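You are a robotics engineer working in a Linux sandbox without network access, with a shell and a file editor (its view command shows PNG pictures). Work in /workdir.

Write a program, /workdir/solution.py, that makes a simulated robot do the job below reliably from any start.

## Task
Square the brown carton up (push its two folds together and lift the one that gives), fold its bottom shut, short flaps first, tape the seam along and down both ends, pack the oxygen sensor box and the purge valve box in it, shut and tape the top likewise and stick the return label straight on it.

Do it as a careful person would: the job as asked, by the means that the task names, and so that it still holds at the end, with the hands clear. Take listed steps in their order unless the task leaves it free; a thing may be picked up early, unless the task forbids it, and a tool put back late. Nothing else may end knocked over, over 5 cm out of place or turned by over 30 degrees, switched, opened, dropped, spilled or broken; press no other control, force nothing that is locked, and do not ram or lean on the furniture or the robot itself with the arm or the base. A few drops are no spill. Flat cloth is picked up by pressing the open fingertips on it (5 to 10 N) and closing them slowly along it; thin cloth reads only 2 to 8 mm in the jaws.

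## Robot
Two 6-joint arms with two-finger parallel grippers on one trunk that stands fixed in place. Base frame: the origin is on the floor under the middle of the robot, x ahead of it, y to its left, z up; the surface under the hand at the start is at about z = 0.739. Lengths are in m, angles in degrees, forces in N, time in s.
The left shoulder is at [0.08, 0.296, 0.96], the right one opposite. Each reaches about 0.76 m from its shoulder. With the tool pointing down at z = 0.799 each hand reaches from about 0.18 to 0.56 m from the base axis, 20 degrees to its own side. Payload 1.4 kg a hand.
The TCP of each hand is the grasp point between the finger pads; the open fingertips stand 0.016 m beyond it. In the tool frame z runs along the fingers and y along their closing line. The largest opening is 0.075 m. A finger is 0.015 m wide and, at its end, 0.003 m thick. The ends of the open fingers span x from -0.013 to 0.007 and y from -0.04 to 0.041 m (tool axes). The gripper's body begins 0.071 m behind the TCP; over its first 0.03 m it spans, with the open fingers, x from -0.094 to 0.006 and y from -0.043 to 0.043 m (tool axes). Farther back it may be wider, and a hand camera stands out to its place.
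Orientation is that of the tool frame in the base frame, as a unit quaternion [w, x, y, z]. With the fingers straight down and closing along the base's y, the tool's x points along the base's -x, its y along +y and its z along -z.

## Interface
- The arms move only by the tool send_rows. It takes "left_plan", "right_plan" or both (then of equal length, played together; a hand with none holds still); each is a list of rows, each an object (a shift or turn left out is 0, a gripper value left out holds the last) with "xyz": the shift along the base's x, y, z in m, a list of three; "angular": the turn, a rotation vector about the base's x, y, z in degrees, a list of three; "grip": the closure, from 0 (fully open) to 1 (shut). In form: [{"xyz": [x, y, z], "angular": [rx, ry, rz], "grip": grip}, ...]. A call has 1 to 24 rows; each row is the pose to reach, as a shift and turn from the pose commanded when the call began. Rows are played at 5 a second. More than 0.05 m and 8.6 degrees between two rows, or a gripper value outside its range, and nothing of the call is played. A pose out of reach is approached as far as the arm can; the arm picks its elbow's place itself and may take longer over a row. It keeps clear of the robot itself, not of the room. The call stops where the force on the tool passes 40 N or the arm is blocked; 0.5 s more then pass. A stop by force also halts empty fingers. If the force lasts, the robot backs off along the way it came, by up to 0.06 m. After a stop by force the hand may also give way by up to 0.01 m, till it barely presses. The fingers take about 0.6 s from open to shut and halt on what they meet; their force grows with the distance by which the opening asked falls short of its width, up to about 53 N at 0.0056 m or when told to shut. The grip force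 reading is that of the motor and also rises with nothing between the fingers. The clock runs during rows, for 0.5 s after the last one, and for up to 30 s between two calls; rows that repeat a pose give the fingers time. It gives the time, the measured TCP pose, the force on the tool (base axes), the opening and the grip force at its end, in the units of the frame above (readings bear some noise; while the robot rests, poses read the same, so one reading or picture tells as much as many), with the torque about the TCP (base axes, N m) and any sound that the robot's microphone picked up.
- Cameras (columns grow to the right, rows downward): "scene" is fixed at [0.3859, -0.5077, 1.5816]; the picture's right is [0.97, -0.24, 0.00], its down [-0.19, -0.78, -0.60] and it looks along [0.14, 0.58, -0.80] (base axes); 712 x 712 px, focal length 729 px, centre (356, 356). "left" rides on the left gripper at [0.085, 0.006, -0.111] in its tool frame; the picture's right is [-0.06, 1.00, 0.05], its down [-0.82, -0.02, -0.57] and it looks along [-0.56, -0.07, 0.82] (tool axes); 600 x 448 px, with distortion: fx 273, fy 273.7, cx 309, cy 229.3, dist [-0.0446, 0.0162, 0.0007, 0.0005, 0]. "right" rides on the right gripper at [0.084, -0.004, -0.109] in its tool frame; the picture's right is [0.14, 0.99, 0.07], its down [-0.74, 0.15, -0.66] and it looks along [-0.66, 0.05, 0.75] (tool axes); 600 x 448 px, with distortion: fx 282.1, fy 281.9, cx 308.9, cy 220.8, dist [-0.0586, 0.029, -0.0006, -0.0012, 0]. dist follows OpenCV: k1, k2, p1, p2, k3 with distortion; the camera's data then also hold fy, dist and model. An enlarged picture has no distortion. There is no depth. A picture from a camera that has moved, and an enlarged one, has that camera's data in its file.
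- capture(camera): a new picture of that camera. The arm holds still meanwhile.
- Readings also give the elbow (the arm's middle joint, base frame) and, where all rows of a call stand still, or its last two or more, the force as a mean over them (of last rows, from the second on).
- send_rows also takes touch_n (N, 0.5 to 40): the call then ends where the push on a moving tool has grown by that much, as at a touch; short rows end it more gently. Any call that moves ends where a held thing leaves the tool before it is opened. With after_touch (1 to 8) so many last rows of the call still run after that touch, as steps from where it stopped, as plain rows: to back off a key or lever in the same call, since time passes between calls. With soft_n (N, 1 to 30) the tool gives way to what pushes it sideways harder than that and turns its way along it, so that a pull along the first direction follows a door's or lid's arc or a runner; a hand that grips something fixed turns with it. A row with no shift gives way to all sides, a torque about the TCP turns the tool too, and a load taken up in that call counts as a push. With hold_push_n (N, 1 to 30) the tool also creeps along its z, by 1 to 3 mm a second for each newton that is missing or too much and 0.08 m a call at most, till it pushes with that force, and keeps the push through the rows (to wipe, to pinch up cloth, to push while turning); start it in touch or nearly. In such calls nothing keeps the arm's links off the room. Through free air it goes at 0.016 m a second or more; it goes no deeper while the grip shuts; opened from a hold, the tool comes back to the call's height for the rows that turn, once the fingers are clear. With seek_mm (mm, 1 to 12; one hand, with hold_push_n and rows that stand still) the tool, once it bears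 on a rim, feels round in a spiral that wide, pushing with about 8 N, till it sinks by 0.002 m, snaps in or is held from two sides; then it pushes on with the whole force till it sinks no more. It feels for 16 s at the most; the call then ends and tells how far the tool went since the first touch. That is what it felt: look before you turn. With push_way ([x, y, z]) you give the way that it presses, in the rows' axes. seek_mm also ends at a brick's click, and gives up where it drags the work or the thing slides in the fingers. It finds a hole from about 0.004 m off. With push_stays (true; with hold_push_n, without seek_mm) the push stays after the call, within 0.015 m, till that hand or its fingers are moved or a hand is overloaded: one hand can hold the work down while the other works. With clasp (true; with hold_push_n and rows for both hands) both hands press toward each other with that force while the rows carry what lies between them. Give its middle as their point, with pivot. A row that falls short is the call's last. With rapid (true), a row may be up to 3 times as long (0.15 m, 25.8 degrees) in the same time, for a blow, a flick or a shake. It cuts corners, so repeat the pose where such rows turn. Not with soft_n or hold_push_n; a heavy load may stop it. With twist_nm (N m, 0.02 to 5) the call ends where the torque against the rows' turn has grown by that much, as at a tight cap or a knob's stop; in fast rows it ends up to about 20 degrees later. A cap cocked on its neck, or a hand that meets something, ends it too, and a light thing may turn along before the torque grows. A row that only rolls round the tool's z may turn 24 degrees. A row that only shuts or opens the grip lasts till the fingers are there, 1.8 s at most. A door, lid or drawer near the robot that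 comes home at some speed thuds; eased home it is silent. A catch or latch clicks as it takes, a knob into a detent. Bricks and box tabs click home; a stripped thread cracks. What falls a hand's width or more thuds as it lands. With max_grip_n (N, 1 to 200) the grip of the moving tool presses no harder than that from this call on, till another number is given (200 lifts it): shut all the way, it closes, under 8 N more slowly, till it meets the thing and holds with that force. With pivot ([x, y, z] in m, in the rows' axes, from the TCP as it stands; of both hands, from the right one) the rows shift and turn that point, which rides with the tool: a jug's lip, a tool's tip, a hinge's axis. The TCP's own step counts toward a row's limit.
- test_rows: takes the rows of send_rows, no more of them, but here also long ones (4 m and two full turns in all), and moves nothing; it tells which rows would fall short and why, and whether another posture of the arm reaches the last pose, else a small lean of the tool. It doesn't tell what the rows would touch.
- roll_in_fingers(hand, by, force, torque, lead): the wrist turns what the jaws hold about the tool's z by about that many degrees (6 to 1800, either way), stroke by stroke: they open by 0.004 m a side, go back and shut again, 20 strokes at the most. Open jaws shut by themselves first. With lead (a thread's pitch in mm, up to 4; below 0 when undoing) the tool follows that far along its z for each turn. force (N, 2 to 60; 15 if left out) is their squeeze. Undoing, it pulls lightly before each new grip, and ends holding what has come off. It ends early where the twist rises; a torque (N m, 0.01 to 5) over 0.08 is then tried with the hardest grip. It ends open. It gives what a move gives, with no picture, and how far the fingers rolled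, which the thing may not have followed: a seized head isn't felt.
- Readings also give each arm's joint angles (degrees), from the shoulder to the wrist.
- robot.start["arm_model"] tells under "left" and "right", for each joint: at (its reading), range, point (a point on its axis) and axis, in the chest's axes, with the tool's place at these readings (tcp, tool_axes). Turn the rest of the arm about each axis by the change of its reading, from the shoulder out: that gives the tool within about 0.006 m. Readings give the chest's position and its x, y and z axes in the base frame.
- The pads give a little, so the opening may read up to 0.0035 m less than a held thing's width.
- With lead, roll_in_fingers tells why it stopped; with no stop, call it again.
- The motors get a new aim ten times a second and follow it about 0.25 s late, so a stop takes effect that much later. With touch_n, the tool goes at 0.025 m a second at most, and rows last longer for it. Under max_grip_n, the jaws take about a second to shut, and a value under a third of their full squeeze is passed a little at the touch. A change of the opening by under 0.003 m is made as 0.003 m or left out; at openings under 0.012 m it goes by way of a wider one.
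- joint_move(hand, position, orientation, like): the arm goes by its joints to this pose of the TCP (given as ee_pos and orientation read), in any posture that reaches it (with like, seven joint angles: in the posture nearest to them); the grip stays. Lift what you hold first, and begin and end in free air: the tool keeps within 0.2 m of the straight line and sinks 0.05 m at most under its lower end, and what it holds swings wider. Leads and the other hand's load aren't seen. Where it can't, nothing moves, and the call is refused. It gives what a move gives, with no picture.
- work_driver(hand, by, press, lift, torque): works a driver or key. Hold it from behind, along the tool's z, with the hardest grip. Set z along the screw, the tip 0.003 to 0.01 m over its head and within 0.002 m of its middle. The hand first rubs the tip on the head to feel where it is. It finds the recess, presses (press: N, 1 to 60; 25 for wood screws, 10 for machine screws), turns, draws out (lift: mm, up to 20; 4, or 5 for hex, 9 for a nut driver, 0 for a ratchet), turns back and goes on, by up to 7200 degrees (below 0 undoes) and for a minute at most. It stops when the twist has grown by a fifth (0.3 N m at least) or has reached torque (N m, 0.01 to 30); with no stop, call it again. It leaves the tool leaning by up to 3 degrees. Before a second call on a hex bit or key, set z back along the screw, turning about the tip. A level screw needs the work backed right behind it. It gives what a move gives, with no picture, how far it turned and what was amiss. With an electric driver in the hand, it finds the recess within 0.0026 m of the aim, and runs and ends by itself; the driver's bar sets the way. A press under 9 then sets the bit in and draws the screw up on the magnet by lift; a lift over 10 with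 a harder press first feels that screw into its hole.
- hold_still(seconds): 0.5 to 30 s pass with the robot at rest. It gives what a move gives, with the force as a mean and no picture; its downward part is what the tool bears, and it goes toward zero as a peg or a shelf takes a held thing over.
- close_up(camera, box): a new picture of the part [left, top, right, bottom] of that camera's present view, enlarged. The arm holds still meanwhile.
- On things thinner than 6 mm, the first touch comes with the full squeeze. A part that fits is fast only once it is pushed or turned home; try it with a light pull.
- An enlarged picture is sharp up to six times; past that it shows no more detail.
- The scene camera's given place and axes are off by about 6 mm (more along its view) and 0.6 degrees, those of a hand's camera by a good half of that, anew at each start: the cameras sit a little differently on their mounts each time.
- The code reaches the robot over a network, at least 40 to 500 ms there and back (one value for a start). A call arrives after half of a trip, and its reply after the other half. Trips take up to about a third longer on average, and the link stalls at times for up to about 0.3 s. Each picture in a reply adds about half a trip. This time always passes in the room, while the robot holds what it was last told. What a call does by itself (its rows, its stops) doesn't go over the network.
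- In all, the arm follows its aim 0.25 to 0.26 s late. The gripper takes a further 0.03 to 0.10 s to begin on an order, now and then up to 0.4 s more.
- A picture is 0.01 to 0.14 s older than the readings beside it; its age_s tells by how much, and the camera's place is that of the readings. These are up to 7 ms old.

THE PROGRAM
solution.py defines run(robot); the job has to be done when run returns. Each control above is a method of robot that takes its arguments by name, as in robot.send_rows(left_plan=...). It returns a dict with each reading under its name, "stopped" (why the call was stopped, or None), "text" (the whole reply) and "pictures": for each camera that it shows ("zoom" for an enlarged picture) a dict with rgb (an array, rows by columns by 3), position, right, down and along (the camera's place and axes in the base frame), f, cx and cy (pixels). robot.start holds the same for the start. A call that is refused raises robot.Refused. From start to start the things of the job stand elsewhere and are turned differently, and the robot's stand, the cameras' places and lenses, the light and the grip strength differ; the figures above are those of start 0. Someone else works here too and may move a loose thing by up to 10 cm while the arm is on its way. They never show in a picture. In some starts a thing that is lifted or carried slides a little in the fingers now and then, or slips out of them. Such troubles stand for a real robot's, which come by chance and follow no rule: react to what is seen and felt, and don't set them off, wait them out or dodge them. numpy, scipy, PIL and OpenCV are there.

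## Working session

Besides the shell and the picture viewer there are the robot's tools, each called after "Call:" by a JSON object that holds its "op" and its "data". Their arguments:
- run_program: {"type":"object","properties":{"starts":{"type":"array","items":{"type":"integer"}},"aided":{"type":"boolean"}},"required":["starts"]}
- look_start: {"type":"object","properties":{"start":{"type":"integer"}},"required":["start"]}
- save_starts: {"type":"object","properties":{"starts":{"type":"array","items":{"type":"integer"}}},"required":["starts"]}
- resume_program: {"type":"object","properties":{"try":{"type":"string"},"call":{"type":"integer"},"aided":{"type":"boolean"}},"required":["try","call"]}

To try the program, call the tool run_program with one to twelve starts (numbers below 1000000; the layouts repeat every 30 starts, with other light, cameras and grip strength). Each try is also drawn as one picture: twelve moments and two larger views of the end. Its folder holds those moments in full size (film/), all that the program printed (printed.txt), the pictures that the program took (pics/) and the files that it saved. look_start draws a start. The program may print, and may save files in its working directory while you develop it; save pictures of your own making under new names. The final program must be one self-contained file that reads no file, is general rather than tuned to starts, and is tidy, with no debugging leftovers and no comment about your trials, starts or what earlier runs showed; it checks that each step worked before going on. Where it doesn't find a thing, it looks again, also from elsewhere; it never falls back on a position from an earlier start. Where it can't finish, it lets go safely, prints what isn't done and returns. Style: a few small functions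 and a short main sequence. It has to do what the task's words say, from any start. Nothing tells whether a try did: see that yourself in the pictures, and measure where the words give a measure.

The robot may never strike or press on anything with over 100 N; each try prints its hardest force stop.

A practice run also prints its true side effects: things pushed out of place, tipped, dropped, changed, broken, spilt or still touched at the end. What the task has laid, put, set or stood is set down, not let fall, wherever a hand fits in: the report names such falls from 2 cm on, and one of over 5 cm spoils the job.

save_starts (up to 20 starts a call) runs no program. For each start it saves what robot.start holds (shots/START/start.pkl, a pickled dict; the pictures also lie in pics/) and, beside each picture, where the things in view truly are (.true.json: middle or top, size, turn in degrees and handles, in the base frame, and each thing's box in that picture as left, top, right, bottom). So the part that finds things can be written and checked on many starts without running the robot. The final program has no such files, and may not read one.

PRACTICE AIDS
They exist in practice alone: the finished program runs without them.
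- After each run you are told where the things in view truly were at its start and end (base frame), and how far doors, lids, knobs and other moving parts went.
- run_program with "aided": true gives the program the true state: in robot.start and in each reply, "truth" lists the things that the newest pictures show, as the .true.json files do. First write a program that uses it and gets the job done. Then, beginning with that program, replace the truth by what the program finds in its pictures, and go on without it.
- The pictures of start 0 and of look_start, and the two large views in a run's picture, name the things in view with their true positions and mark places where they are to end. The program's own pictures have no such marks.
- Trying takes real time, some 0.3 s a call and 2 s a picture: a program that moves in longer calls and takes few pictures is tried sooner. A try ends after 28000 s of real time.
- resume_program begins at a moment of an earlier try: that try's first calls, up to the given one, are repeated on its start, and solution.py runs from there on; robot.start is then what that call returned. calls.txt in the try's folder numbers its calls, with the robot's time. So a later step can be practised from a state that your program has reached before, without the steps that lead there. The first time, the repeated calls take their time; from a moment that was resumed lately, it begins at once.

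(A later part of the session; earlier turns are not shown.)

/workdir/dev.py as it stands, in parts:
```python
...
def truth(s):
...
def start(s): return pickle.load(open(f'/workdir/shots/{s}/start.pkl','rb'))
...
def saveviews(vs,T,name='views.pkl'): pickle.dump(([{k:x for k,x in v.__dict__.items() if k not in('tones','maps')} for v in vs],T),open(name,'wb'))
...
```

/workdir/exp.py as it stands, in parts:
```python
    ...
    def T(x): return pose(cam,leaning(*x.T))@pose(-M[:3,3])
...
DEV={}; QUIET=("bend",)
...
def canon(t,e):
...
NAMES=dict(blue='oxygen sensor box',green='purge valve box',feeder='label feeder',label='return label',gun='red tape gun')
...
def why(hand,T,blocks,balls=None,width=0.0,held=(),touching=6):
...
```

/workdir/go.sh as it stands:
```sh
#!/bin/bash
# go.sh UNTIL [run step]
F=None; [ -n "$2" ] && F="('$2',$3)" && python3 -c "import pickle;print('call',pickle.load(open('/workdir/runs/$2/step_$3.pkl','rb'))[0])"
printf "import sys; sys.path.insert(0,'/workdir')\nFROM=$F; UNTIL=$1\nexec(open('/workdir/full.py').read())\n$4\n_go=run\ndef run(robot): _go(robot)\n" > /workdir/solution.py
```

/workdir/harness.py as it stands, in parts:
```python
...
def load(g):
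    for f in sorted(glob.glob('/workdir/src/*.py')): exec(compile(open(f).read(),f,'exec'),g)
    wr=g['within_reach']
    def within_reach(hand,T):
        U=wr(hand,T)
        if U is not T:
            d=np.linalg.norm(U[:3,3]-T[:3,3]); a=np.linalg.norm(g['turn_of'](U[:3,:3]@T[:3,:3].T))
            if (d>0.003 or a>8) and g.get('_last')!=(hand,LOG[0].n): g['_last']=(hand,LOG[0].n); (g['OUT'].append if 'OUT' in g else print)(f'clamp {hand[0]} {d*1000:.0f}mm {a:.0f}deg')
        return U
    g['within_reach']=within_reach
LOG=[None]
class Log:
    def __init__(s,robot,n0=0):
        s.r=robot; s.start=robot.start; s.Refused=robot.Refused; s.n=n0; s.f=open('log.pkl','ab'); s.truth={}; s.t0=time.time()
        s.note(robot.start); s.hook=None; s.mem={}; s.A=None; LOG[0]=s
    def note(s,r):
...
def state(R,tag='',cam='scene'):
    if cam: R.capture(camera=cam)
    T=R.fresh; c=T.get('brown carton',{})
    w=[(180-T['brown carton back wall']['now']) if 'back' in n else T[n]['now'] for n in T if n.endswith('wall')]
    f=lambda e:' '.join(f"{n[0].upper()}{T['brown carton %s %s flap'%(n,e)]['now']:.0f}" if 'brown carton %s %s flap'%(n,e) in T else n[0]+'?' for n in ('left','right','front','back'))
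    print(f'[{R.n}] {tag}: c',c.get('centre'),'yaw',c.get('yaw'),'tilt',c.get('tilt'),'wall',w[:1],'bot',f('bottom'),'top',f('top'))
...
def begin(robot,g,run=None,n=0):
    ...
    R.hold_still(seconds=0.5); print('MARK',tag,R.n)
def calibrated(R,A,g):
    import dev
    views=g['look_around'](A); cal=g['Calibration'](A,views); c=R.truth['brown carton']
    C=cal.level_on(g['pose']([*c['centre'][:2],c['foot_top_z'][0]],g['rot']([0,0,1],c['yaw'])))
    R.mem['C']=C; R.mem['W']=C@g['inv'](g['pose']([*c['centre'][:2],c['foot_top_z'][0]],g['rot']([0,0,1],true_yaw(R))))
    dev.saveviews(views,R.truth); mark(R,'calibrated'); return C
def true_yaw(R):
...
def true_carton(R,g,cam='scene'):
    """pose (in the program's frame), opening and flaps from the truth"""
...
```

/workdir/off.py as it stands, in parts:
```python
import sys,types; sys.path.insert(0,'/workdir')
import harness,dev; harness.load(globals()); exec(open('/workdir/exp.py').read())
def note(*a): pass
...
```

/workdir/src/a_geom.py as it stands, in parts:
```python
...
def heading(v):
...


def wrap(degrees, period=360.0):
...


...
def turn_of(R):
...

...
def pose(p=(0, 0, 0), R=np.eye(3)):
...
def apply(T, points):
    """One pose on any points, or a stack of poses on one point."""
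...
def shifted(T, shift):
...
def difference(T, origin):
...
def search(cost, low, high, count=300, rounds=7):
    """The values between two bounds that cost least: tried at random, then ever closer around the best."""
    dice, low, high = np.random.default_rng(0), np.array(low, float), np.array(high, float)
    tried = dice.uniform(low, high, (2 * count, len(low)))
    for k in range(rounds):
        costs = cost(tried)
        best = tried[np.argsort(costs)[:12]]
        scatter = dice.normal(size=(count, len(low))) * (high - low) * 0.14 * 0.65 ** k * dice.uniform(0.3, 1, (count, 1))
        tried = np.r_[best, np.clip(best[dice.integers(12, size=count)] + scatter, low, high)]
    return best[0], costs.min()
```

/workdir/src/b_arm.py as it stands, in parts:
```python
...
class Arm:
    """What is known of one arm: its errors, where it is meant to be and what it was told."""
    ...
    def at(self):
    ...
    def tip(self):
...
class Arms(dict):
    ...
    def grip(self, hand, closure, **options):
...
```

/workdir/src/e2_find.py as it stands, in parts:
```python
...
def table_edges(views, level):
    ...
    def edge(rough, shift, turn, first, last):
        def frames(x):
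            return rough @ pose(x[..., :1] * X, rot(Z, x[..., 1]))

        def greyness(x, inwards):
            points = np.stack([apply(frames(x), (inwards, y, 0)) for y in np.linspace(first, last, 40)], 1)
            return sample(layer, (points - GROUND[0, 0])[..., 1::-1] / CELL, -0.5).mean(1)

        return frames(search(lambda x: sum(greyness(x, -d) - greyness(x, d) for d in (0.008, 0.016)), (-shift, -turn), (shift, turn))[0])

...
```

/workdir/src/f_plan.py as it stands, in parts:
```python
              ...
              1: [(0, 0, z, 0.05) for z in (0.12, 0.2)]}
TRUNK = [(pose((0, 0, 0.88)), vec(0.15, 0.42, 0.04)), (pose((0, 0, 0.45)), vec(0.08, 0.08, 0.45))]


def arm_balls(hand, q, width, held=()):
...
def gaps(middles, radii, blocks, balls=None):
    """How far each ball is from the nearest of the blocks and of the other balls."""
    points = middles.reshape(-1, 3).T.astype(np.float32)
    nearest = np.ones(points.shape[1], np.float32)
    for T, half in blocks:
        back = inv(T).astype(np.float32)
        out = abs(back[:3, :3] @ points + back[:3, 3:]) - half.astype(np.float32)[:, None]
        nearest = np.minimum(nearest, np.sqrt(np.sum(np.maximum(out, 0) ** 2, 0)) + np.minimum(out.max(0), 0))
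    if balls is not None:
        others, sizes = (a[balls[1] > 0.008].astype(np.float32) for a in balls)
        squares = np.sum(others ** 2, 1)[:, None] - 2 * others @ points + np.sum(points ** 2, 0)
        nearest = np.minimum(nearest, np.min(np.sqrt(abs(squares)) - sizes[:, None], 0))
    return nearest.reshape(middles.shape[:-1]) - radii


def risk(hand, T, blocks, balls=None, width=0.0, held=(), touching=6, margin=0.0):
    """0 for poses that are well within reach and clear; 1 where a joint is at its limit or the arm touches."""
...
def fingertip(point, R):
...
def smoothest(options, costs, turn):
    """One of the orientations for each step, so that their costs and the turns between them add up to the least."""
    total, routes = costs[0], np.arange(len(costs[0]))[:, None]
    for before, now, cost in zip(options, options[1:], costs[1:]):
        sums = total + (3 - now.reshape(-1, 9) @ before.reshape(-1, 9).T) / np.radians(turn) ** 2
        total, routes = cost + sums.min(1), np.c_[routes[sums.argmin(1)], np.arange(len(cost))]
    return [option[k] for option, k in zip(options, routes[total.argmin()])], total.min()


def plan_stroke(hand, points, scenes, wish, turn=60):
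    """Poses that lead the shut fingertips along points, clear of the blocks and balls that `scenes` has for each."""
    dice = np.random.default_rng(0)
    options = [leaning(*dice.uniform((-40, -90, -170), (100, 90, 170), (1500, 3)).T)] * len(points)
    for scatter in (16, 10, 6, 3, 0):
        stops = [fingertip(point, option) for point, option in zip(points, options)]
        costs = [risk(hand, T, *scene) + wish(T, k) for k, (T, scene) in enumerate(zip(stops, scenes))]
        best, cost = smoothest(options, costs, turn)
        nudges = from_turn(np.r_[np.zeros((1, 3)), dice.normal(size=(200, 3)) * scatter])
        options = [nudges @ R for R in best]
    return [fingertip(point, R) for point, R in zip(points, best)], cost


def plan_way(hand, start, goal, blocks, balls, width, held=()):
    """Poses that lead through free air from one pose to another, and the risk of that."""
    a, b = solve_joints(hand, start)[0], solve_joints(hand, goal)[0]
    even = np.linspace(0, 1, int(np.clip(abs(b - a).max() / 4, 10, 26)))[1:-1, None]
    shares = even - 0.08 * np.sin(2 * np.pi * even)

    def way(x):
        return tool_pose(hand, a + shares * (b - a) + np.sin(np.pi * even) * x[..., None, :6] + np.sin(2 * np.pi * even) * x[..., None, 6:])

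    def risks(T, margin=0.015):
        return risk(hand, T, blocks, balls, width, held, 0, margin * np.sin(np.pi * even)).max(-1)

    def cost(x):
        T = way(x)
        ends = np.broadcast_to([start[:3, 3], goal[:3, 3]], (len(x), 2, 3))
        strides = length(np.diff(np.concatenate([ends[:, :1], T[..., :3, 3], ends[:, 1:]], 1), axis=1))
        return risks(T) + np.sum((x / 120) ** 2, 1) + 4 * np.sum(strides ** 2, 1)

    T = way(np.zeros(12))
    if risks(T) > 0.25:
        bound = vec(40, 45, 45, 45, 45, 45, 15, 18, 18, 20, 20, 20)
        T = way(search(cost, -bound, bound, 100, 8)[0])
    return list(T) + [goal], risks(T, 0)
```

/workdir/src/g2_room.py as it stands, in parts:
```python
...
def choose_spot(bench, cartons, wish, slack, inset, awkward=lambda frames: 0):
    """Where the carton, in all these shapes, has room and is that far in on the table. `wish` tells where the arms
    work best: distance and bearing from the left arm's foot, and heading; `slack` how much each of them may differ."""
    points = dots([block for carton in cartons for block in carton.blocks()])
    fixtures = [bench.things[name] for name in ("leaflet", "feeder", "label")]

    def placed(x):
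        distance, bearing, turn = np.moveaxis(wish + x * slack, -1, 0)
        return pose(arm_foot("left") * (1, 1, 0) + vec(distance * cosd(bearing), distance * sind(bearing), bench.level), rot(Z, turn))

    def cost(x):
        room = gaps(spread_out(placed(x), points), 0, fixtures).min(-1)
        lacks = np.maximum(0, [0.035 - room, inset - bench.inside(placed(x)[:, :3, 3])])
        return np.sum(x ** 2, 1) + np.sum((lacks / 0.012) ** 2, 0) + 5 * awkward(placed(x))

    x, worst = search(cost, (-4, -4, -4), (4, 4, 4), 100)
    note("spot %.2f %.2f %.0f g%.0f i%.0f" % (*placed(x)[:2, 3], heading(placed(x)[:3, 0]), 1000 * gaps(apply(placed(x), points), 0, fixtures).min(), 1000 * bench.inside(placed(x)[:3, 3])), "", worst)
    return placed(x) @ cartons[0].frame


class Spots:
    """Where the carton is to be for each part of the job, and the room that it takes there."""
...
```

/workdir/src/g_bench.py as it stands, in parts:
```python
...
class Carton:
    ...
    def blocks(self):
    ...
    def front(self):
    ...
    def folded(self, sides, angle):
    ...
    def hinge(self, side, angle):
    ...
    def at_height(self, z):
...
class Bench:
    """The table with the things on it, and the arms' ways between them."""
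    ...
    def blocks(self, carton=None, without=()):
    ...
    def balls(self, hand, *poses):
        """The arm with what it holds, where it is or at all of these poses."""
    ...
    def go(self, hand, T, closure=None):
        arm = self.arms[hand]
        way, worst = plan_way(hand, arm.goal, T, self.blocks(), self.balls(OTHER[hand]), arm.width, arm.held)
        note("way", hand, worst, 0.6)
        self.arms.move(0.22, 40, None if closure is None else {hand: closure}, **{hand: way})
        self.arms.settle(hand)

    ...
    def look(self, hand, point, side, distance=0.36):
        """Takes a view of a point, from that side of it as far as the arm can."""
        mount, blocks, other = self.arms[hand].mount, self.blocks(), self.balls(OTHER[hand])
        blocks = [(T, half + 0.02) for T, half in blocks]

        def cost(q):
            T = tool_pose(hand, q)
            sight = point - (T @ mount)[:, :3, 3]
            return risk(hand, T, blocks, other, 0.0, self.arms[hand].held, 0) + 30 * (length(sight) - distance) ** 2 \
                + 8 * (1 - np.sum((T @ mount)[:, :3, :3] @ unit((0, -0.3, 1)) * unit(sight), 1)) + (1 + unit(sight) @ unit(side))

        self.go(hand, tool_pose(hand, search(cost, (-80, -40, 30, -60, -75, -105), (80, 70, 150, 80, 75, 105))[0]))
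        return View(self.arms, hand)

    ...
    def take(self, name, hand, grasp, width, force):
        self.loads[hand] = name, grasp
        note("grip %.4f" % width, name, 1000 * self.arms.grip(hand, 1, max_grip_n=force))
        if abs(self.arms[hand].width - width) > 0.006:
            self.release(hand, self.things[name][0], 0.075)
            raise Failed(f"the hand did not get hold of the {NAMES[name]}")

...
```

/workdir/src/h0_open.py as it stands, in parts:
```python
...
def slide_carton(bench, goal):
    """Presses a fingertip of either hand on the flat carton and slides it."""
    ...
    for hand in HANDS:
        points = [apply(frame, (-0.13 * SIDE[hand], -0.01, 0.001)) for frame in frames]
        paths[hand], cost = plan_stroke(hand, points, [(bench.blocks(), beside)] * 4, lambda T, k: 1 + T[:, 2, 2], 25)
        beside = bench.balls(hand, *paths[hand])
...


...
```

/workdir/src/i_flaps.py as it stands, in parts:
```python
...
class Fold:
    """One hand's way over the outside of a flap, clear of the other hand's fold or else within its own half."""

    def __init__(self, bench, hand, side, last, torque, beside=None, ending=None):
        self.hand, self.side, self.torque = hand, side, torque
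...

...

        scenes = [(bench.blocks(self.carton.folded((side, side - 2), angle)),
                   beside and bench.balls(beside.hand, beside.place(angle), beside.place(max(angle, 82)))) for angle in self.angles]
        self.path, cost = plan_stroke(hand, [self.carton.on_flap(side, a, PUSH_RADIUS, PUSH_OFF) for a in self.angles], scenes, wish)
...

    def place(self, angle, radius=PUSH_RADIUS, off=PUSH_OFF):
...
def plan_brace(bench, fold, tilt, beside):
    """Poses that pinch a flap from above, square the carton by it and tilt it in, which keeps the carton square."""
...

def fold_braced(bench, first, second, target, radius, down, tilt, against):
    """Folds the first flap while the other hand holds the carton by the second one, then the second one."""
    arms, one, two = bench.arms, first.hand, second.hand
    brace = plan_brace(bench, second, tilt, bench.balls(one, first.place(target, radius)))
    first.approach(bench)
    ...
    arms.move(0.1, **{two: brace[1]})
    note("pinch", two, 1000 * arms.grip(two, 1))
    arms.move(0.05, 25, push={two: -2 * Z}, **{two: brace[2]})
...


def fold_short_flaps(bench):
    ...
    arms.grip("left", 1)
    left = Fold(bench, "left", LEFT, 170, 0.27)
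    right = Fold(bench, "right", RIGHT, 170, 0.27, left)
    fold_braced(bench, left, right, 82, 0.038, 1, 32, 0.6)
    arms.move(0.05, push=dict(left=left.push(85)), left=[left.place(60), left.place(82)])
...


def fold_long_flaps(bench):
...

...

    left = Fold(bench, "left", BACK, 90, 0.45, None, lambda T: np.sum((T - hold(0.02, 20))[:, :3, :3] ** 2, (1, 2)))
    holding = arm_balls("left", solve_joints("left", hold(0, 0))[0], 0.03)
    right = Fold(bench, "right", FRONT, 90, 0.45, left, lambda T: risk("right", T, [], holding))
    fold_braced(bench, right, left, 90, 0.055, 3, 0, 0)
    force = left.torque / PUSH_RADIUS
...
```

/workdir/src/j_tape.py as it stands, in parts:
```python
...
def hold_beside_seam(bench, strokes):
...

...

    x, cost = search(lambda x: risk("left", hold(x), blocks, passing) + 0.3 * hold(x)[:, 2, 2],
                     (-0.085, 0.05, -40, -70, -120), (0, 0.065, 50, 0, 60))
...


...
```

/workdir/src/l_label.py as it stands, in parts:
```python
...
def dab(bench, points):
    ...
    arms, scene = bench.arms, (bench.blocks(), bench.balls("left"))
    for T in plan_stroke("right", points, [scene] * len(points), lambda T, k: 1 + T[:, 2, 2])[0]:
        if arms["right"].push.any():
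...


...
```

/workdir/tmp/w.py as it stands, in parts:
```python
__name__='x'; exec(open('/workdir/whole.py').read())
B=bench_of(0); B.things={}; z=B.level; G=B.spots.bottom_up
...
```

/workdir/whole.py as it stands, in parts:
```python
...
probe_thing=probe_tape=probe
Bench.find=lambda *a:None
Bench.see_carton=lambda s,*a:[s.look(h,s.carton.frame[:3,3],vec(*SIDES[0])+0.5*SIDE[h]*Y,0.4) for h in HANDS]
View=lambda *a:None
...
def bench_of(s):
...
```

```bash
cd /workdir && cp -r src tmp/src_w8 && python3 - <<'E'
import re,glob
for f in glob.glob('src/*.py'):
    s=open(f).read()
    s=s.replace('''note("grip %.4f" % width, name, 1000 * self.arms.grip(hand, 1, max_grip_n=force))
        if abs(self.arms[hand].width - width)''','if abs(self.arms.grip(hand, 1, max_grip_n=force) - width)')
    s=s.replace('note("pinch", two, 1000 * arms.grip(two, 1))','arms.grip(two, 1)')
    s=re.sub(r'return probe\w*\(.*\)','return',s)
    s=''.join(l for l in s.splitlines(True) if not re.match(r'\s*(note\(|probe)',l))
    s=s.replace('x, worst = search(','x = search(').replace('x, cost = search(','x = search(').replace(', cost = plan_stroke(',' = plan_stroke(').replace('way, worst = plan_way','way = plan_way')
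    s=s.replace('''        costs = cost(tried)
        best = tried[np.argsort(costs)[:12]]''','''        best = tried[np.argsort(cost(tried))[:12]]''').replace('return best[0], costs.min()','return best[0]')
    s=s.replace('(shift, turn))[0])','(shift, turn)))').replace('(80, 70, 150, 80, 75, 105))[0]))','(80, 70, 150, 80, 75, 105))))').replace('1 + T[:, 2, 2])[0]:','1 + T[:, 2, 2]):')
    s=s.replace('return list(T) + [goal], risks(T, 0)','return list(T) + [goal]').replace('def risks(T, margin=0.015):','def risks(T):').replace('0, margin * np.sin','0, 0.015 * np.sin')
    s=s.replace('routes[total.argmin()])], total.min()','routes[total.argmin()])]').replace('best, cost = smoothest','best = smoothest').replace('zip(points, best)], cost','zip(points, best)]')
    open(f,'w').write(s)
E
grep -n "search(\|plan_stroke(\|plan_way(" src/*.py | cut -c1-170
cat > full.py <<'E'
# development wrapper for whole runs; exec'd by solution.py after FROM, UNTIL are set
import harness,dev,time,pickle,traceback,builtins,glob,shutil
harness.load(globals()); _NAMES=NAMES; exec(open('/workdir/exp.py').read()); TRUE=NAMES; NAMES=_NAMES
TRACE=open('trace.txt','a'); DEV['step']=0
def tr(*a): builtins.print(f"{DEV['step']}[{harness.LOG[0].n}]",*a,file=TRACE,flush=True)
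def print(*a):
    tr('!',*a)
    if str(a[0]).startswith(('Trouble','Stopped')): builtins.print(f"{DEV['step']}[{harness.LOG[0].n}]",' '.join(map(str,a))[:70])
harness.print=lambda *a:tr('!',*a)
exec(open('/workdir/costs.py').read())
def ints(a): return ' '.join('%d'%x for x in np.round(a))
def carton_state(guess=False):
    R=DEV['R']
    try:
        e=DEV['B'].carton; t=canon(Carton(*harness.true_carton(R,globals(),None)),e); d=difference(t.frame,e.frame)
        return f"off {ints(d[:3]*1000)}, {ints(d[3:])} op {t.opening:.0f} fl {ints(t.flaps[:4])}"+(f" / {e.opening:.0f} fl {ints(e.flaps[:4])}" if guess else '')
    except Exception as x: return f"at {ints(1000*e.frame[:3,3])} {heading(e.frame[:3,0]):.0f} op {e.opening:.0f} fl {ints(e.flaps)}" if guess else ''
def thing_off(k,frame):
    R=DEV['R']; t=R.truth and R.fresh.get(TRUE[k])
    if not t: return ''
    d=inv(frame)@R.mem['W']@pose(t['centre'],rot(Z,t['yaw']+90*(k=='label'))); return f"{k} off {ints(1000*d[:3,3])}, {wrap(heading(d[:3,0]),180):.0f} tilt {t['tilt']}"
def caller():
    f=sys._getframe(); out=[]
    while f:
        n=f.f_code.co_filename
        if '/src/' in n and not n.endswith('b_arm.py') and f.f_code.co_name not in('<lambda>','<listcomp>','attempt','run'): out.append(f'{f.f_code.co_name}:{f.f_lineno}')
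        f=f.f_back
    return '<'.join(out[:2])
def each_call(name,r):
    if 'B' not in DEV or name=='capture': return
    B=DEV['B']; A=B.arms
    tr('.',caller(),carton_state(),'|',' ; '.join(ints(1000*(a.tip()-apply(a.goal,a.end)))+' F '+ints(a.force) for h in HANDS for a in [noted(A[h],r)]),
       *[thing_off(k,noted(A[h],r).at()@inv(g)) for h,(k,g) in B.loads.items()],r.get('heard',''))
def noted(a,r): b=Arm.__new__(Arm); b.__dict__.update(a.__dict__); b.note(r); return b
def after(cls,name,then):
    f=getattr(cls,name)
    def g(*a,**k): r=f(*a,**k); then(r,*a); return r
    setattr(cls,name,g)
def begun(r,B,*a):
    R=DEV['R']; DEV['B']=B; dev.saveviews(sys._getframe(2).f_locals['views'],R.truth)
    if R.truth:
        c=R.truth['brown carton']; R.mem['C']=C=B.carton.front(); R.mem['W']=C@inv(pose([*c['centre'][:2],c['foot_top_z'][0]],rot(Z,harness.true_yaw(R))))
        tr('calibrated',(1000*(C[:3,3]-[*c['centre'][:2],c['foot_top_z'][0]])).round(),turn_of(R.mem['W'][:3,:3]).round(1))
after(Bench,'__init__',begun)
after(Bench,'find',lambda r,B,k,*a:tr('found',k,'%.2f'%DEV['share'],thing_off(k,B.things[k][0])))
after(Bench,'see_carton',lambda r,B,*a:tr('seen %.2f'%DEV['share'],carton_state(True)))
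after(View,'__init__',lambda r,s,*a:'B' in DEV and pickle.dump(({k:x for k,x in s.__dict__.items() if k not in('tones','maps')},plain(DEV['B']),DEV['R'].truth and DEV['R'].fresh),open(f"view_{DEV['R'].n}.pkl",'wb')))
def shares(f):
    def g(*a,**k):
        r=f(*a,**k); n=DEV['R'].n,f,isinstance(a[1],str) and a[1]; DEV['share']=max(r[0],DEV['share']) if DEV.get('at')==n else r[0]; DEV['at']=n; return r
    return g
match_thing,match_carton=shares(match_thing),shares(match_carton)
def plain(B): return {k:(v.__dict__ if k in('carton','spots') else v) for k,v in B.__dict__.items() if k!='arms'}
def revive(d,A):
    B=Bench.__new__(Bench); B.__dict__.update(d); B.arms=A; B.carton=Carton(**d['carton']); B.spots=Spots.__new__(Spots); B.spots.__dict__.update(d.get('spots',{})); return B
_run,_attempt=run,attempt
def attempt(B,step):
    k=DEV['step']=[s for _,s in ALL].index(step)
    pickle.dump((DEV['R'].n,plain(B),{h:a.__dict__ for h,a in B.arms.items()}),open(f'step_{k}.pkl','wb')); tr('STEP',ALL[k][0])
    _attempt(B,step)
    pickle.dump((DEV['R'].n,plain(B),{h:a.__dict__ for h,a in B.arms.items()}),open(f'step_{k+1}.pkl','wb'))
ALL=STEPS; STEPS=ALL[FROM[1] if FROM else 0:UNTIL]
def run(robot):
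    global survey,Arms
    t0=time.time(); shutil.copytree('/workdir/src','src',dirs_exist_ok=True)
    if FROM:
        n,d,arms=pickle.load(open(f'/workdir/runs/{FROM[0]}/step_{FROM[1]}.pkl','rb')); R,A=harness.begin(robot,globals(),FROM[0],n)
        for h in A: A[h].__dict__.update(arms[h]); A[h].note(R.start)
        B=DEV['B']=revive(d,A); survey=lambda arms:B
    else: R,A=harness.begin(robot,globals())
    DEV['R']=R; Arms=lambda robot:A; R.hook=each_call
    try:
        if FROM and 'prepare' in globals(): prepare(B)
        _run(R)
    except Exception: tr('!',traceback.format_exc()); builtins.print(traceback.format_exc()[-300:])
    builtins.print('calls',R.n,'%.0f s real'%(time.time()-t0))
E
cat > costs.py <<'E'
# logs the costs of plans through cost_note(where, value)
import sys
def where(k=2):
    f=sys._getframe(k)
    while f.f_code.co_name in('<lambda>','<listcomp>','<dictcomp>'): f=f.f_back
    return f.f_code.co_qualname.split('.')[0 if f.f_code.co_name=='__init__' else -1] if hasattr(f.f_code,'co_qualname') else f.f_code.co_name
def cost_note(what,hand,value):
    if value>0.5: tr('cost',what,hand,'%.2f'%value)
_search,_smoothest,_plan_stroke,_plan_way=search,smoothest,plan_stroke,plan_way
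def search(cost,*a):
    x=_search(cost,*a); w=where()
    if w not in('plan_way','look','edge'): cost_note(w,x.round(2),float(cost(x[None])[0]))
    return x
def plan_stroke(hand,points,scenes,wish,*a):
    P=_plan_stroke(hand,points,scenes,wish,*a); cost_note(where(),hand,max(float(risk(hand,T,*s)) for T,s in zip(P,scenes))); return P
def plan_way(hand,start,goal,blocks,balls,width,held=()):
    P=_plan_way(hand,start,goal,blocks,balls,width,held); r=risk(hand,np.array(P[:-1]),blocks,balls,width,held,0)
    if r.max()>0.8: cost_note('way<'+where(3),hand+' %d/%d '%(r.argmax(),len(r))+why(hand,P[r.argmax()],blocks,balls,width,held,0).split(']')[1],r.max())
    return P
E
python3 - <<'E'
s=open('/workdir/whole.py').read()
a=s.index("LIM={"); b=s.index("Bench.find=")
s=s[:a]+'''exec(open('/workdir/costs.py').read())
LIM={'way':0.9,'choose_spot':1,'free_place':1,'Fold':0.8,'plan_brace':1.5,'plan_box':1.5,'plan_rise':2,'carry':0.8,'plan_pinch':1,'slide':0.8,'plan_label':1,'hold_b':0.4,'':1}
def cost_note(what,hand,value):
    if value>=[l for k,l in LIM.items() if what.startswith(k)][0]: OUT.append(f"{what} {hand if isinstance(hand,str) else ''} {value:.1f}")
'''+s[b:]
open('/workdir/whole.py','w').write(s)
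E
python3 whole.py 13 5 0
```

```text
src/a_geom.py:130:def search(cost, low, high, count=300, rounds=7):
src/e2_find.py:79:        return frames(search(lambda x: sum(greyness(x, -d) - greyness(x, d) for d in (0.008, 0.016)), (-shift, -turn), (shift, turn)))
src/f_plan.py:67:def plan_stroke(hand, points, scenes, wish, turn=60):
src/f_plan.py:80:def plan_way(hand, start, goal, blocks, balls, width, held=()):
src/f_plan.py:101:        T = way(search(cost, -bound, bound, 100, 8)[0])
src/g2_room.py:51:    x = search(cost, (-4, -4, -4), (4, 4, 4), 100)
src/g2_room.py:87:    x = search(lambda x: crowding(bench, name, placed(x), margin) + awkward(placed(x)) + length(x[:, :2] - frame[:2, 3]), low, high)
src/g_bench.py:104:        way = plan_way(hand, arm.goal, T, self.blocks(), self.balls(OTHER[hand]), arm.width, arm.held)
src/g_bench.py:127:        self.go(hand, tool_pose(hand, search(cost, (-80, -40, 30, -60, -75, -105), (80, 70, 150, 80, 75, 105))))
src/h0_open.py:11:        paths[hand] = plan_stroke(hand, points, [(bench.blocks(), beside)] * 4, lambda T, k: 1 + T[:, 2, 2], 25)
src/h_turn.py:23:        paths[hand] = plan_stroke(hand, tips, scenes, lambda T, k: 0.15 * (1 - T[:, :3, 2] @ inward[hand][k]), 25)
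src/h_turn.py:66:    x = search(cost, (-65, -1, -0.03), (65, 1, 0.03), 80, 5)
src/i_flaps.py:23:        self.path = plan_stroke(hand, [self.carton.on_flap(side, a, PUSH_RADIUS, PUSH_OFF) for a in self.angles], scenes, wish)
src/i_flaps.py:72:    x = search(cost, (-1.2, -1), (1.2, 1), 40, 3)
src/j_tape.py:68:    x = search(lambda x: risk("left", hold(x), blocks, passing) + 0.3 * hold(x)[:, 2, 2],
src/k_pack.py:26:    x = search(cost, (-1, -35, -18, -1, -1), (1, 35, 18, 1, 1), 200)
src/k_pack.py:42:    x = search(cost, -bound, bound, 120, 6)
src/l_label.py:26:    x = search(cost, (-70, 15, -1), (70, 50, 1), 60, 5)
src/l_label.py:33:    for T in plan_stroke("right", points, [scene] * len(points), lambda T, k: 1 + T[:, 2, 2]):Traceback (most recent call last):
  File "/workdir/whole.py", line 27, in <module>
    try: step(B)
         ~~~~^^^
  File "/workdir/src/k_pack.py", line 73, in clear_boxes
    move_box(bench, name, free_place(bench, name, 0.065, (0.25, 0.05, -90), (0.56, 0.5, 90), awkward), 0.05)
    ~~~~~~~~^^^^^^^^^^^^^^^^^^^^^^^^^^^^^^^^^^^^^^^^^^^^^^^^^^^^^^^^^^^^^^^^^^^^^^^^^^^^^^^^^^^^^^^^^^^^^^^^
  File "/workdir/src/k_pack.py", line 59, in move_box
    bench.go("left", rise[-1])
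    ~~~~~~~~^^^^^^^^^^^^^^^^^^
  File "/workdir/src/g_bench.py", line 104, in go
    way = plan_way(hand, arm.goal, T, self.blocks(), self.balls(OTHER[hand]), arm.width, arm.held)
  File "<string>", line 17, in plan_way
  File "/workdir/src/f_plan.py", line 101, in plan_way
    T = way(search(cost, -bound, bound, 100, 8)[0])
  File "/workdir/src/f_plan.py", line 87, in way
    return tool_pose(hand, a + shares * (b - a) + np.sin(np.pi * even) * x[..., None, :6] + np.sin(2 * np.pi * even) * x[..., None, 6:])
                                                                         ~^^^^^^^^^^^^^^^
IndexError: invalid index to scalar variable.
```

```bash
cd /workdir && python3 - <<'E'
def sub(f,a,b):
    s=open('src/'+f+'.py').read(); assert s.count(a)==1,(f,a,s.count(a)); open('src/'+f+'.py','w').write(s.replace(a,b))
sub('f_plan','100, 8)[0])','100, 8))')
sub('f_plan','- sizes[:, None], 0))','- sizes[:, None], 0) - ARM_GAP)')
sub('f_plan','vec(0.08, 0.08, 0.45))]\n','vec(0.08, 0.08, 0.45))]\nARM_GAP = 0.01\n')
sub('i_flaps','bench.balls(one, first.place(target, radius))','bench.balls(one, first.place(target - 40), first.place(target - 20), first.place(target, radius))')
E
cat > ed.py <<'E'
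def sub(f,a,b):
    f=f if f.endswith('.py') else '/workdir/src/'+f+'.py'
    s=open(f).read(); assert s.count(a)==1,(f,a,s.count(a)); open(f,'w').write(s.replace(a,b))
def put(f,name,new):
    """replaces a top-level function or class, or a method (name with 4 blanks before it)"""
    import re
    f='/workdir/src/'+f+'.py'; s=open(f).read(); ind=name[:len(name)-len(name.lstrip())]
    m=re.search(r'^%s(def|class) %s\b.*?(?=\n\n+ {0,%d}[^\s]|\Z)'%(ind,name.strip(),len(ind)),s,re.S|re.M); assert m,name
    open(f,'w').write((s[:m.start()]+new.strip('\n')+s[m.end():]).rstrip('\n')+'\n')
E
python3 whole.py 13 5 0 & python3 whole.py 13 1 11; wait
```

```text
5 #0 #1 #2 #3 #4; Fold right 1.2; plan_brace 2.3; way<approach right 18/19 spare -0 1.7 #5 #6 #7 #8 #9; Fold right 1.3; plan_brace 2.3 #10 #11 #12 17s 418 calls
1 choose_spot 9.4 #0 #1 #2 #3 #4; Fold right 1.2; plan_brace 2.2 #5 #6 #7 #8 #9; Fold right 1.4; plan_brace 2.6 #10 #11 #12 19s 423 calls
0 #0 #1 #2 #3 #4; Fold right 1.2; plan_brace 2.3; way<approach right 17/18 spare 1 1.5 #5 #6 #7 #8 #9; Fold right 1.3; plan_brace 2.6 #10 #11 #12 17s 414 calls
11 choose_spot 1.8; choose_spot 8.5 #0; free_place 4.0 #1 #2 #3 #4; Fold right 1.4; plan_brace 2.3; way<approach right 17/18 spare 1 1.5 #5 #6 #7; plan_box_grasp 1.6 #8 #9; Fold right 1.5; plan_brace 2.3 #10; hold_beside_seam 2.2 #11 #12 19s 433 calls
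```

```bash
cd /workdir && cat > tmp/t1.py <<'E'
__name__='x'; exec(open('/workdir/whole.py').read())
B=bench_of(5)
for nm,fr,fl in (('bottom',B.spots.bottom_up,0),('top',B.spots.top_up,90)):
  B.carton=Carton(fr,75 if fl==0 else 90,np.repeat((0,fl),4)).at_height(B.level)
  left = Fold(B, "left", LEFT, 170, 0.27); right = Fold(B, "right", RIGHT, 170, 0.27, left)
  print(nm)
  for a in left.angles:
    bl=B.blocks(left.carton.folded((1,3),a))
    print('%.0f'%a,why('left',left.place(a),bl,B.balls('right',right.place(a))),'|',why('right',right.place(a),bl,B.balls('left',left.place(a),left.place(max(a,82)))))
  for first,second in ((left,right),(right,left)):
    be=B.balls(first.hand,first.place(42),first.place(62),first.place(82,0.038))
    br=plan_brace(B,second,32,be)
    for T in br: print('  brace',second.hand,why(second.hand,T,[],be,0.03))
    print(OUT[-1:])
E
python3 tmp/t1.py
```

```text
bottom
0 [-44  15  85  51   2   9] spare 37  | [  3  34  59  75 -36 -74] spare 13 
19 [-45  20  79  53   1   9] spare 35  | [  6  32  63  73 -35 -74] spare 15 
38 [-45  25  75  53   1   8] spare 34  | [  8  31  65  73 -35 -74] spare 15 
57 [-46  28  72  51   1   8] spare 32  | [ 10  32  66  73 -35 -76] spare 15 
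76 [-46  31  73  48   1   8] spare 32  | [ 11  34  68  72 -36 -78] spare 16 
94 [-46  32  76  44   1   8] spare 36  | [ 11  38  67  75 -38 -85] spare 13 
113 [-46  33  80  40   0   9] spare 40  | [ 11  38  70  72 -35 -91] spare 16 
132 [-47  36  77  45  -2   7] spare 37  | [ 12  38  75  67 -31 -98] spare 20 
151 [-47  43  69  55  -4   7] spare 28  | [  14   31   89   52  -21 -103] spare 15 
170 [-48  54  52  73  -8   5] spare 13 fing-things 8 l3-arm 0 | [  15   26  101   37  -13 -102] spare 16 fing-things -0 wrist-arm 0
  brace right [11  8 91 36 -6 -6] spare 52 
  brace right [ 11   9 102  24  -6  -6] spare 64 
  brace right [ 25   3 118   7  14 -30] spare 57 body-arm -2
  brace right [ 18   3 100  30  -1 -23] spare 58 
['plan_brace  2.3']
  brace left [-56  26  62  78 -42 -71] spare 10 
  brace left [-56  24  77  66 -42 -71] spare 22 
  brace left [-56  70  14 130 -43 -91] spare -42 
  brace left [-56  60  14 124 -43 -92] spare -36 
['plan_brace  56.1']
top
0 [-35   5 116  32  11  20] spare 56  | [ 12  27  88  56 -33 -83] spare 32 
19 [-37   9 112  32  10  19] spare 56  | [ 14  25  91  53 -33 -80] spare 35 
38 [-38  13 109  31  10  18] spare 57  | [ 17  26  93  51 -34 -79] spare 37 
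57 [-39  18 107  28   9  17] spare 60  | [ 19  26  96  47 -34 -78] spare 40 
76 [-40  21 107  25   9  16] spare 63  | [ 20  28  98  44 -35 -80] spare 38 
94 [-40  24 108  21   9  17] spare 67  | [ 20  31  98  43 -36 -84] spare 34 
113 [-40  27 108  20  11  19] spare 67  | [ 21  32 101  38 -33 -85] spare 33 
132 [-39  32 105  25  11  20] spare 63  | [ 22  34 100  37 -27 -89] spare 29 
151 [-40  37  99  33   7  21] spare 55  | [ 25  37  99  38 -16 -89] spare 29 
170 [-42  45  87  49   0  21] spare 39 l3-arm -1 | [ 26  43  90  46  -8 -91] spare 27 l3-things -1 wrist-arm -1
  brace right [ 19   3 116  17  -5  -5] spare 59 
  brace right [ 19   7 123   5  -5  -5] spare 52 
  brace right [ 40  12 126  -3  32 -14] spare 49 body-arm 0
  brace right [ 32   4 118  14  15  -7] spare 57 
['plan_brace  2.0']
  brace left [-57  13 102  57 -50 -80] spare 31 
  brace left [-57  16 110  46 -50 -80] spare 38 
  brace left [-58  53  59  94 -53 -83] spare -6 l3-arm 3
  brace left [-58  34  74  81 -51 -82] spare 7 
['plan_brace  6.2']
```

```bash
cd /workdir && python3 - <<'E'
from ed import *
sub('i_flaps','''clear of the other hand's fold or else within its own half."""''','''in its own half and clear of the other hand's poses beside(angle)."""''')
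sub('i_flaps','torque, beside=None, ending=None','torque, beside, ending=None')
sub('i_flaps','''                   beside and bench.balls(beside.hand, beside.place(angle), beside.place(max(angle, 82)))) for angle in self.angles]''','''                   beside(angle) and bench.balls(OTHER[hand], *beside(angle))) for angle in self.angles]''')
put('i_flaps','plan_brace','''
def plan_brace(bench, hand, side, tilt):
    """Poses that pinch a flap from above, square the carton by it and tilt it in, which keeps the carton square."""
    square = Carton(bench.carton.frame, 90, bench.carton.flaps).folded([side], tilt)

    def poses(x):
        grasp = fingertip(-0.06 * Y, aim(x[..., :1] * X + Y, np.sign(x[..., 1:]) * X))
        return [carton.hinge(side, angle) @ shifted(grasp, -off * Y)
                for carton, angle, off in ((bench.carton, 0, 0.05), (bench.carton, 0, 0), (square, tilt, 0), (square, tilt / 2, 0.05))]

    def cost(x):
        return x[:, 0] ** 2 + sum(risk(hand, T, blocks, None, 0.03, (), 12) for T, blocks in zip(poses(x), scenes))

    scenes = [bench.blocks()] * 2 + [bench.blocks(square), []]
    return poses(search(cost, (-1.2, -1), (1.2, 1), 40, 3))
''')
sub('i_flaps','def fold_braced(bench, first, second, target,','def fold_braced(bench, first, second, brace, target,')
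sub('i_flaps','''    brace = plan_brace(bench, second, tilt, bench.balls(one, first.place(target - 40), first.place(target - 20), first.place(target, radius)))\n''','')
sub('i_flaps','''    left = Fold(bench, "left", LEFT, 170, 0.27)
    right = Fold(bench, "right", RIGHT, 170, 0.27, left)
    fold_braced(bench, left, right, 82''','''    brace = plan_brace(bench, "right", RIGHT, 32)
    left = Fold(bench, "left", LEFT, 170, 0.27, lambda angle: [brace[2], brace[2] @ pose(0.02 * Y), brace[2] @ pose(-0.02 * Y)] if angle < 100 else None)
    right = Fold(bench, "right", RIGHT, 170, 0.27, lambda angle: [left.place(angle), left.place(max(angle, 82))])
    fold_braced(bench, left, right, brace, 82''')
sub('i_flaps','''    left = Fold(bench, "left", BACK, 90, 0.45, None,''','''    brace = plan_brace(bench, "left", BACK, 0)
    left = Fold(bench, "left", BACK, 90, 0.45, lambda angle: None,''')
sub('i_flaps','''90, 0.45, left, lambda T''','''90, 0.45, lambda angle: [brace[2], left.place(angle)], lambda T''')
sub('i_flaps','right, left, 90','right, left, brace, 90')
E
python3 whole.py 13 5 0 & python3 whole.py 13 1 11; wait
```

```text
5 #0 #1 #2 #3 #4; Fold right 1.2 #5 #6 #7 #8 #9; Fold right 1.3 #10 #11 #12 17s 416 calls
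1 choose_spot 9.4 #0 #1 #2 #3 #4; Fold right 1.0 #5 #6 #7 #8 #9; Fold right 1.4 #10 #11 #12 18s 423 calls
0 #0 #1 #2 #3 #4; Fold right 1.2 #5 #6 #7 #8 #9; Fold right 1.3 #10 #11 #12 17s 414 calls
11 choose_spot 1.8; choose_spot 8.5 #0; free_place 4.0 #1 #2 #3 #4; Fold right 1.3; way<approach right 11/12 spare 3 0.9 #5 #6 #7; plan_box_grasp 1.6 #8 #9; Fold right 1.3 #10; hold_beside_seam 2.2 #11 #12 17s 433 calls
```

```bash
cd /workdir && sed -n 1,30p src/i_flaps.py && ./go.sh 13 083_start5 4
```

```text
# --------------------------------------------------------- folding the flaps

PUSH_RADIUS, PUSH_OFF = 0.066, 0.005


class Fold:
    """One hand's way over the outside of a flap, in its own half and clear of the other hand's poses beside(angle)."""

    def __init__(self, bench, hand, side, last, torque, beside, ending=None):
        self.hand, self.side, self.torque = hand, side, torque
        self.carton, self.angles = Carton(bench.carton.frame, 90, bench.carton.flaps), np.linspace(0, last, round(last / 18) + 1)
        outward = -self.carton.hinge(side, 0)[:3, 2]

        def wish(T, k):
            middles, radii = arm_balls(hand, solve_joints(hand, T)[0], 0.0)
            own_half = np.min(((middles - self.carton.frame[:3, 3]) @ outward - radii)[..., :41], -1)
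            return np.maximum(0, 0.6 - own_half / 0.015) ** 2 + (ending(T) if ending and self.angles[k] == last else 0)

        scenes = [(bench.blocks(self.carton.folded((side, side - 2), angle)),
                   beside(angle) and bench.balls(OTHER[hand], *beside(angle))) for angle in self.angles]
        self.path = plan_stroke(hand, [self.carton.on_flap(side, a, PUSH_RADIUS, PUSH_OFF) for a in self.angles], scenes, wish)

    def place(self, angle, radius=PUSH_RADIUS, off=PUSH_OFF):
        step = np.clip(angle / self.angles[1], 0, len(self.path) - 1.001)
        lean = blend(self.path[int(step)], self.path[int(step) + 1], step % 1)[:3, :3]
        return fingertip(self.carton.on_flap(self.side, angle, radius, off), lean)

    def approach(self, bench):
call 97
```

Call:
{"op": "resume_program", "data": {"try": "083_start5", "call": 97, "aided": true}}

```text
start 5: the program ran to its end; ended at 550 s after 217 calls; force stops 0; side effects: none; picture: runs/085_start5/film.png
truly, at the start (base frame, m): brown carton middle [0.525, -0.103, 0.734], turned -85.0 degrees; oxygen sensor box middle [0.386, 0.105, 0.75], turned 95.0 degrees; brown carton inside top [0.481, -0.106, 0.821], turned -85.0 degrees; purge valve box middle [0.492, 0.252, 0.753], turned 134.0 degrees; return label middle [0.642, 0.203, 0.807], turned -101.0 degrees; brown carton left bottom flap middle [0.433, -0.075, 0.741], turned to 0.0 degrees (shut 90.0, open 0.0); brown carton front bottom flap middle [0.432, -0.111, 0.734], turned to 0.0 degrees (shut 90.0, open 0.0); brown carton back bottom flap middle [0.447, -0.28, 0.744], turned to 0.0 degrees (shut 90.0, open 0.0); brown carton left wall middle [0.522, -0.068, 0.741], turned to 2.0 degrees (shut 90.0,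 open 0.0); brown carton right bottom flap middle [0.454, -0.315, 0.737], turned to -0.0 degrees (shut 90.0, open 0.0); brown carton back wall middle [0.54, -0.272, 0.744], turned to 178.0 degrees (shut 90.0, open 0.0); brown carton right wall middle [0.543, -0.307, 0.737], turned to 2.0 degrees (shut 90.0, open 0.0); brown carton left top flap middle [0.612, -0.06, 0.741], turned to 0.0 degrees (shut 90.0, open 0.0); brown carton front top flap middle [0.619, -0.094, 0.734], turned to 0.0 degrees (shut 90.0, open 0.0); label feeder middle [0.668, 0.198, 0.77], turned -101.0 degrees; brown carton back top flap middle [0.634, -0.263, 0.744], turned to 0.0 degrees (shut 90.0, open 0.0)
truly, at the end (base frame, m): brown carton middle [0.305, -0.088, 0.869], turned -51.0 degrees; oxygen sensor box middle [0.408, 0.349, 0.75], turned -138.0 degrees; brown carton inside top [0.372, -0.033, 0.913], turned -51.0 degrees; return label middle [0.642, 0.203, 0.807], turned -101.0 degrees; brown carton front bottom flap middle [0.304, -0.089, 0.963], turned to -1.3 degrees (shut 90.0, open 0.0); brown carton right bottom flap middle [0.435, -0.108, 0.948], turned to 41.9 degrees (shut 90.0, open 0.0); brown carton right wall middle [0.452, -0.132, 0.869], turned to 86.5 degrees (shut 90.0, open 0.0); brown carton left wall middle [0.299, 0.057, 0.869], turned to 86.5 degrees (shut 90.0, open 0.0); brown carton left bottom flap middle [0.318, 0.03, 0.942], turned to 52.5 degrees (shut 90.0, open 0.0); brown carton right top flap middle [0.452, -0.132, 0.779], turned to 0.1 degrees (shut 90.0, open 0.0); red tape gun middle [0.481, -0.612, 0.761], turned 26.0 degrees; brown carton front top flap middle [0.306, -0.087, 0.775], turned to 1.1 degrees (shut 90.0, open 0.0); brown carton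 back bottom flap middle [0.447, 0.014, 0.963], turned to -1.3 degrees (shut 90.0, open 0.0); brown carton left top flap middle [0.299, 0.057, 0.779], turned to 0.8 degrees (shut 90.0, open 0.0); brown carton back wall middle [0.446, 0.014, 0.869], turned to 93.5 degrees (shut 90.0, open 0.0)
truly, parts that move: brown carton left bottom flap turns from 90 (shut) to 0 (open) degrees: 0 at the start, 0 to 93.7 on the way, 52.5 at the end; brown carton front bottom flap turns from 90 (shut) to 0 (open) degrees: 0 at the start, -10.3 to 0.1 on the way, -1.3 at the end; brown carton back bottom flap turns from 90 (shut) to 0 (open) degrees: 0 at the start, -4.5 to 0.8 on the way, -1.3 at the end; brown carton left wall turns from 90 (shut) to 0 (open) degrees: 2 at the start, 2 to 135 on the way, 86.5 at the end; brown carton right bottom flap turns from 90 (shut) to 0 (open) degrees: -0 at the start, -0 to 85.8 on the way, 41.9 at the end; brown carton back wall turns from 90 (shut) to 0 (open) degrees: 178 at the start, 45 to 178 on the way, 93.5 at the end; brown carton right wall turns from 90 (shut) to 0 (open) degrees: 2 at the start, 2 to 135 on the way, 86.5 at the end; brown carton left top flap turns from 90 (shut) to 0 (open) degrees: 0 at the start, -6.1 to 0.9 on the way, 0.8 at the end
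4[118] Trouble: a flap did not fold
4[165] Trouble: a flap did not fold
4[234] Trouble: out of reach
4[305] Trouble: a flap did not fold
4[314] Stopped: a flap did not fold. Not done: folding the bottom's short fla
calls 314 441 s real
```

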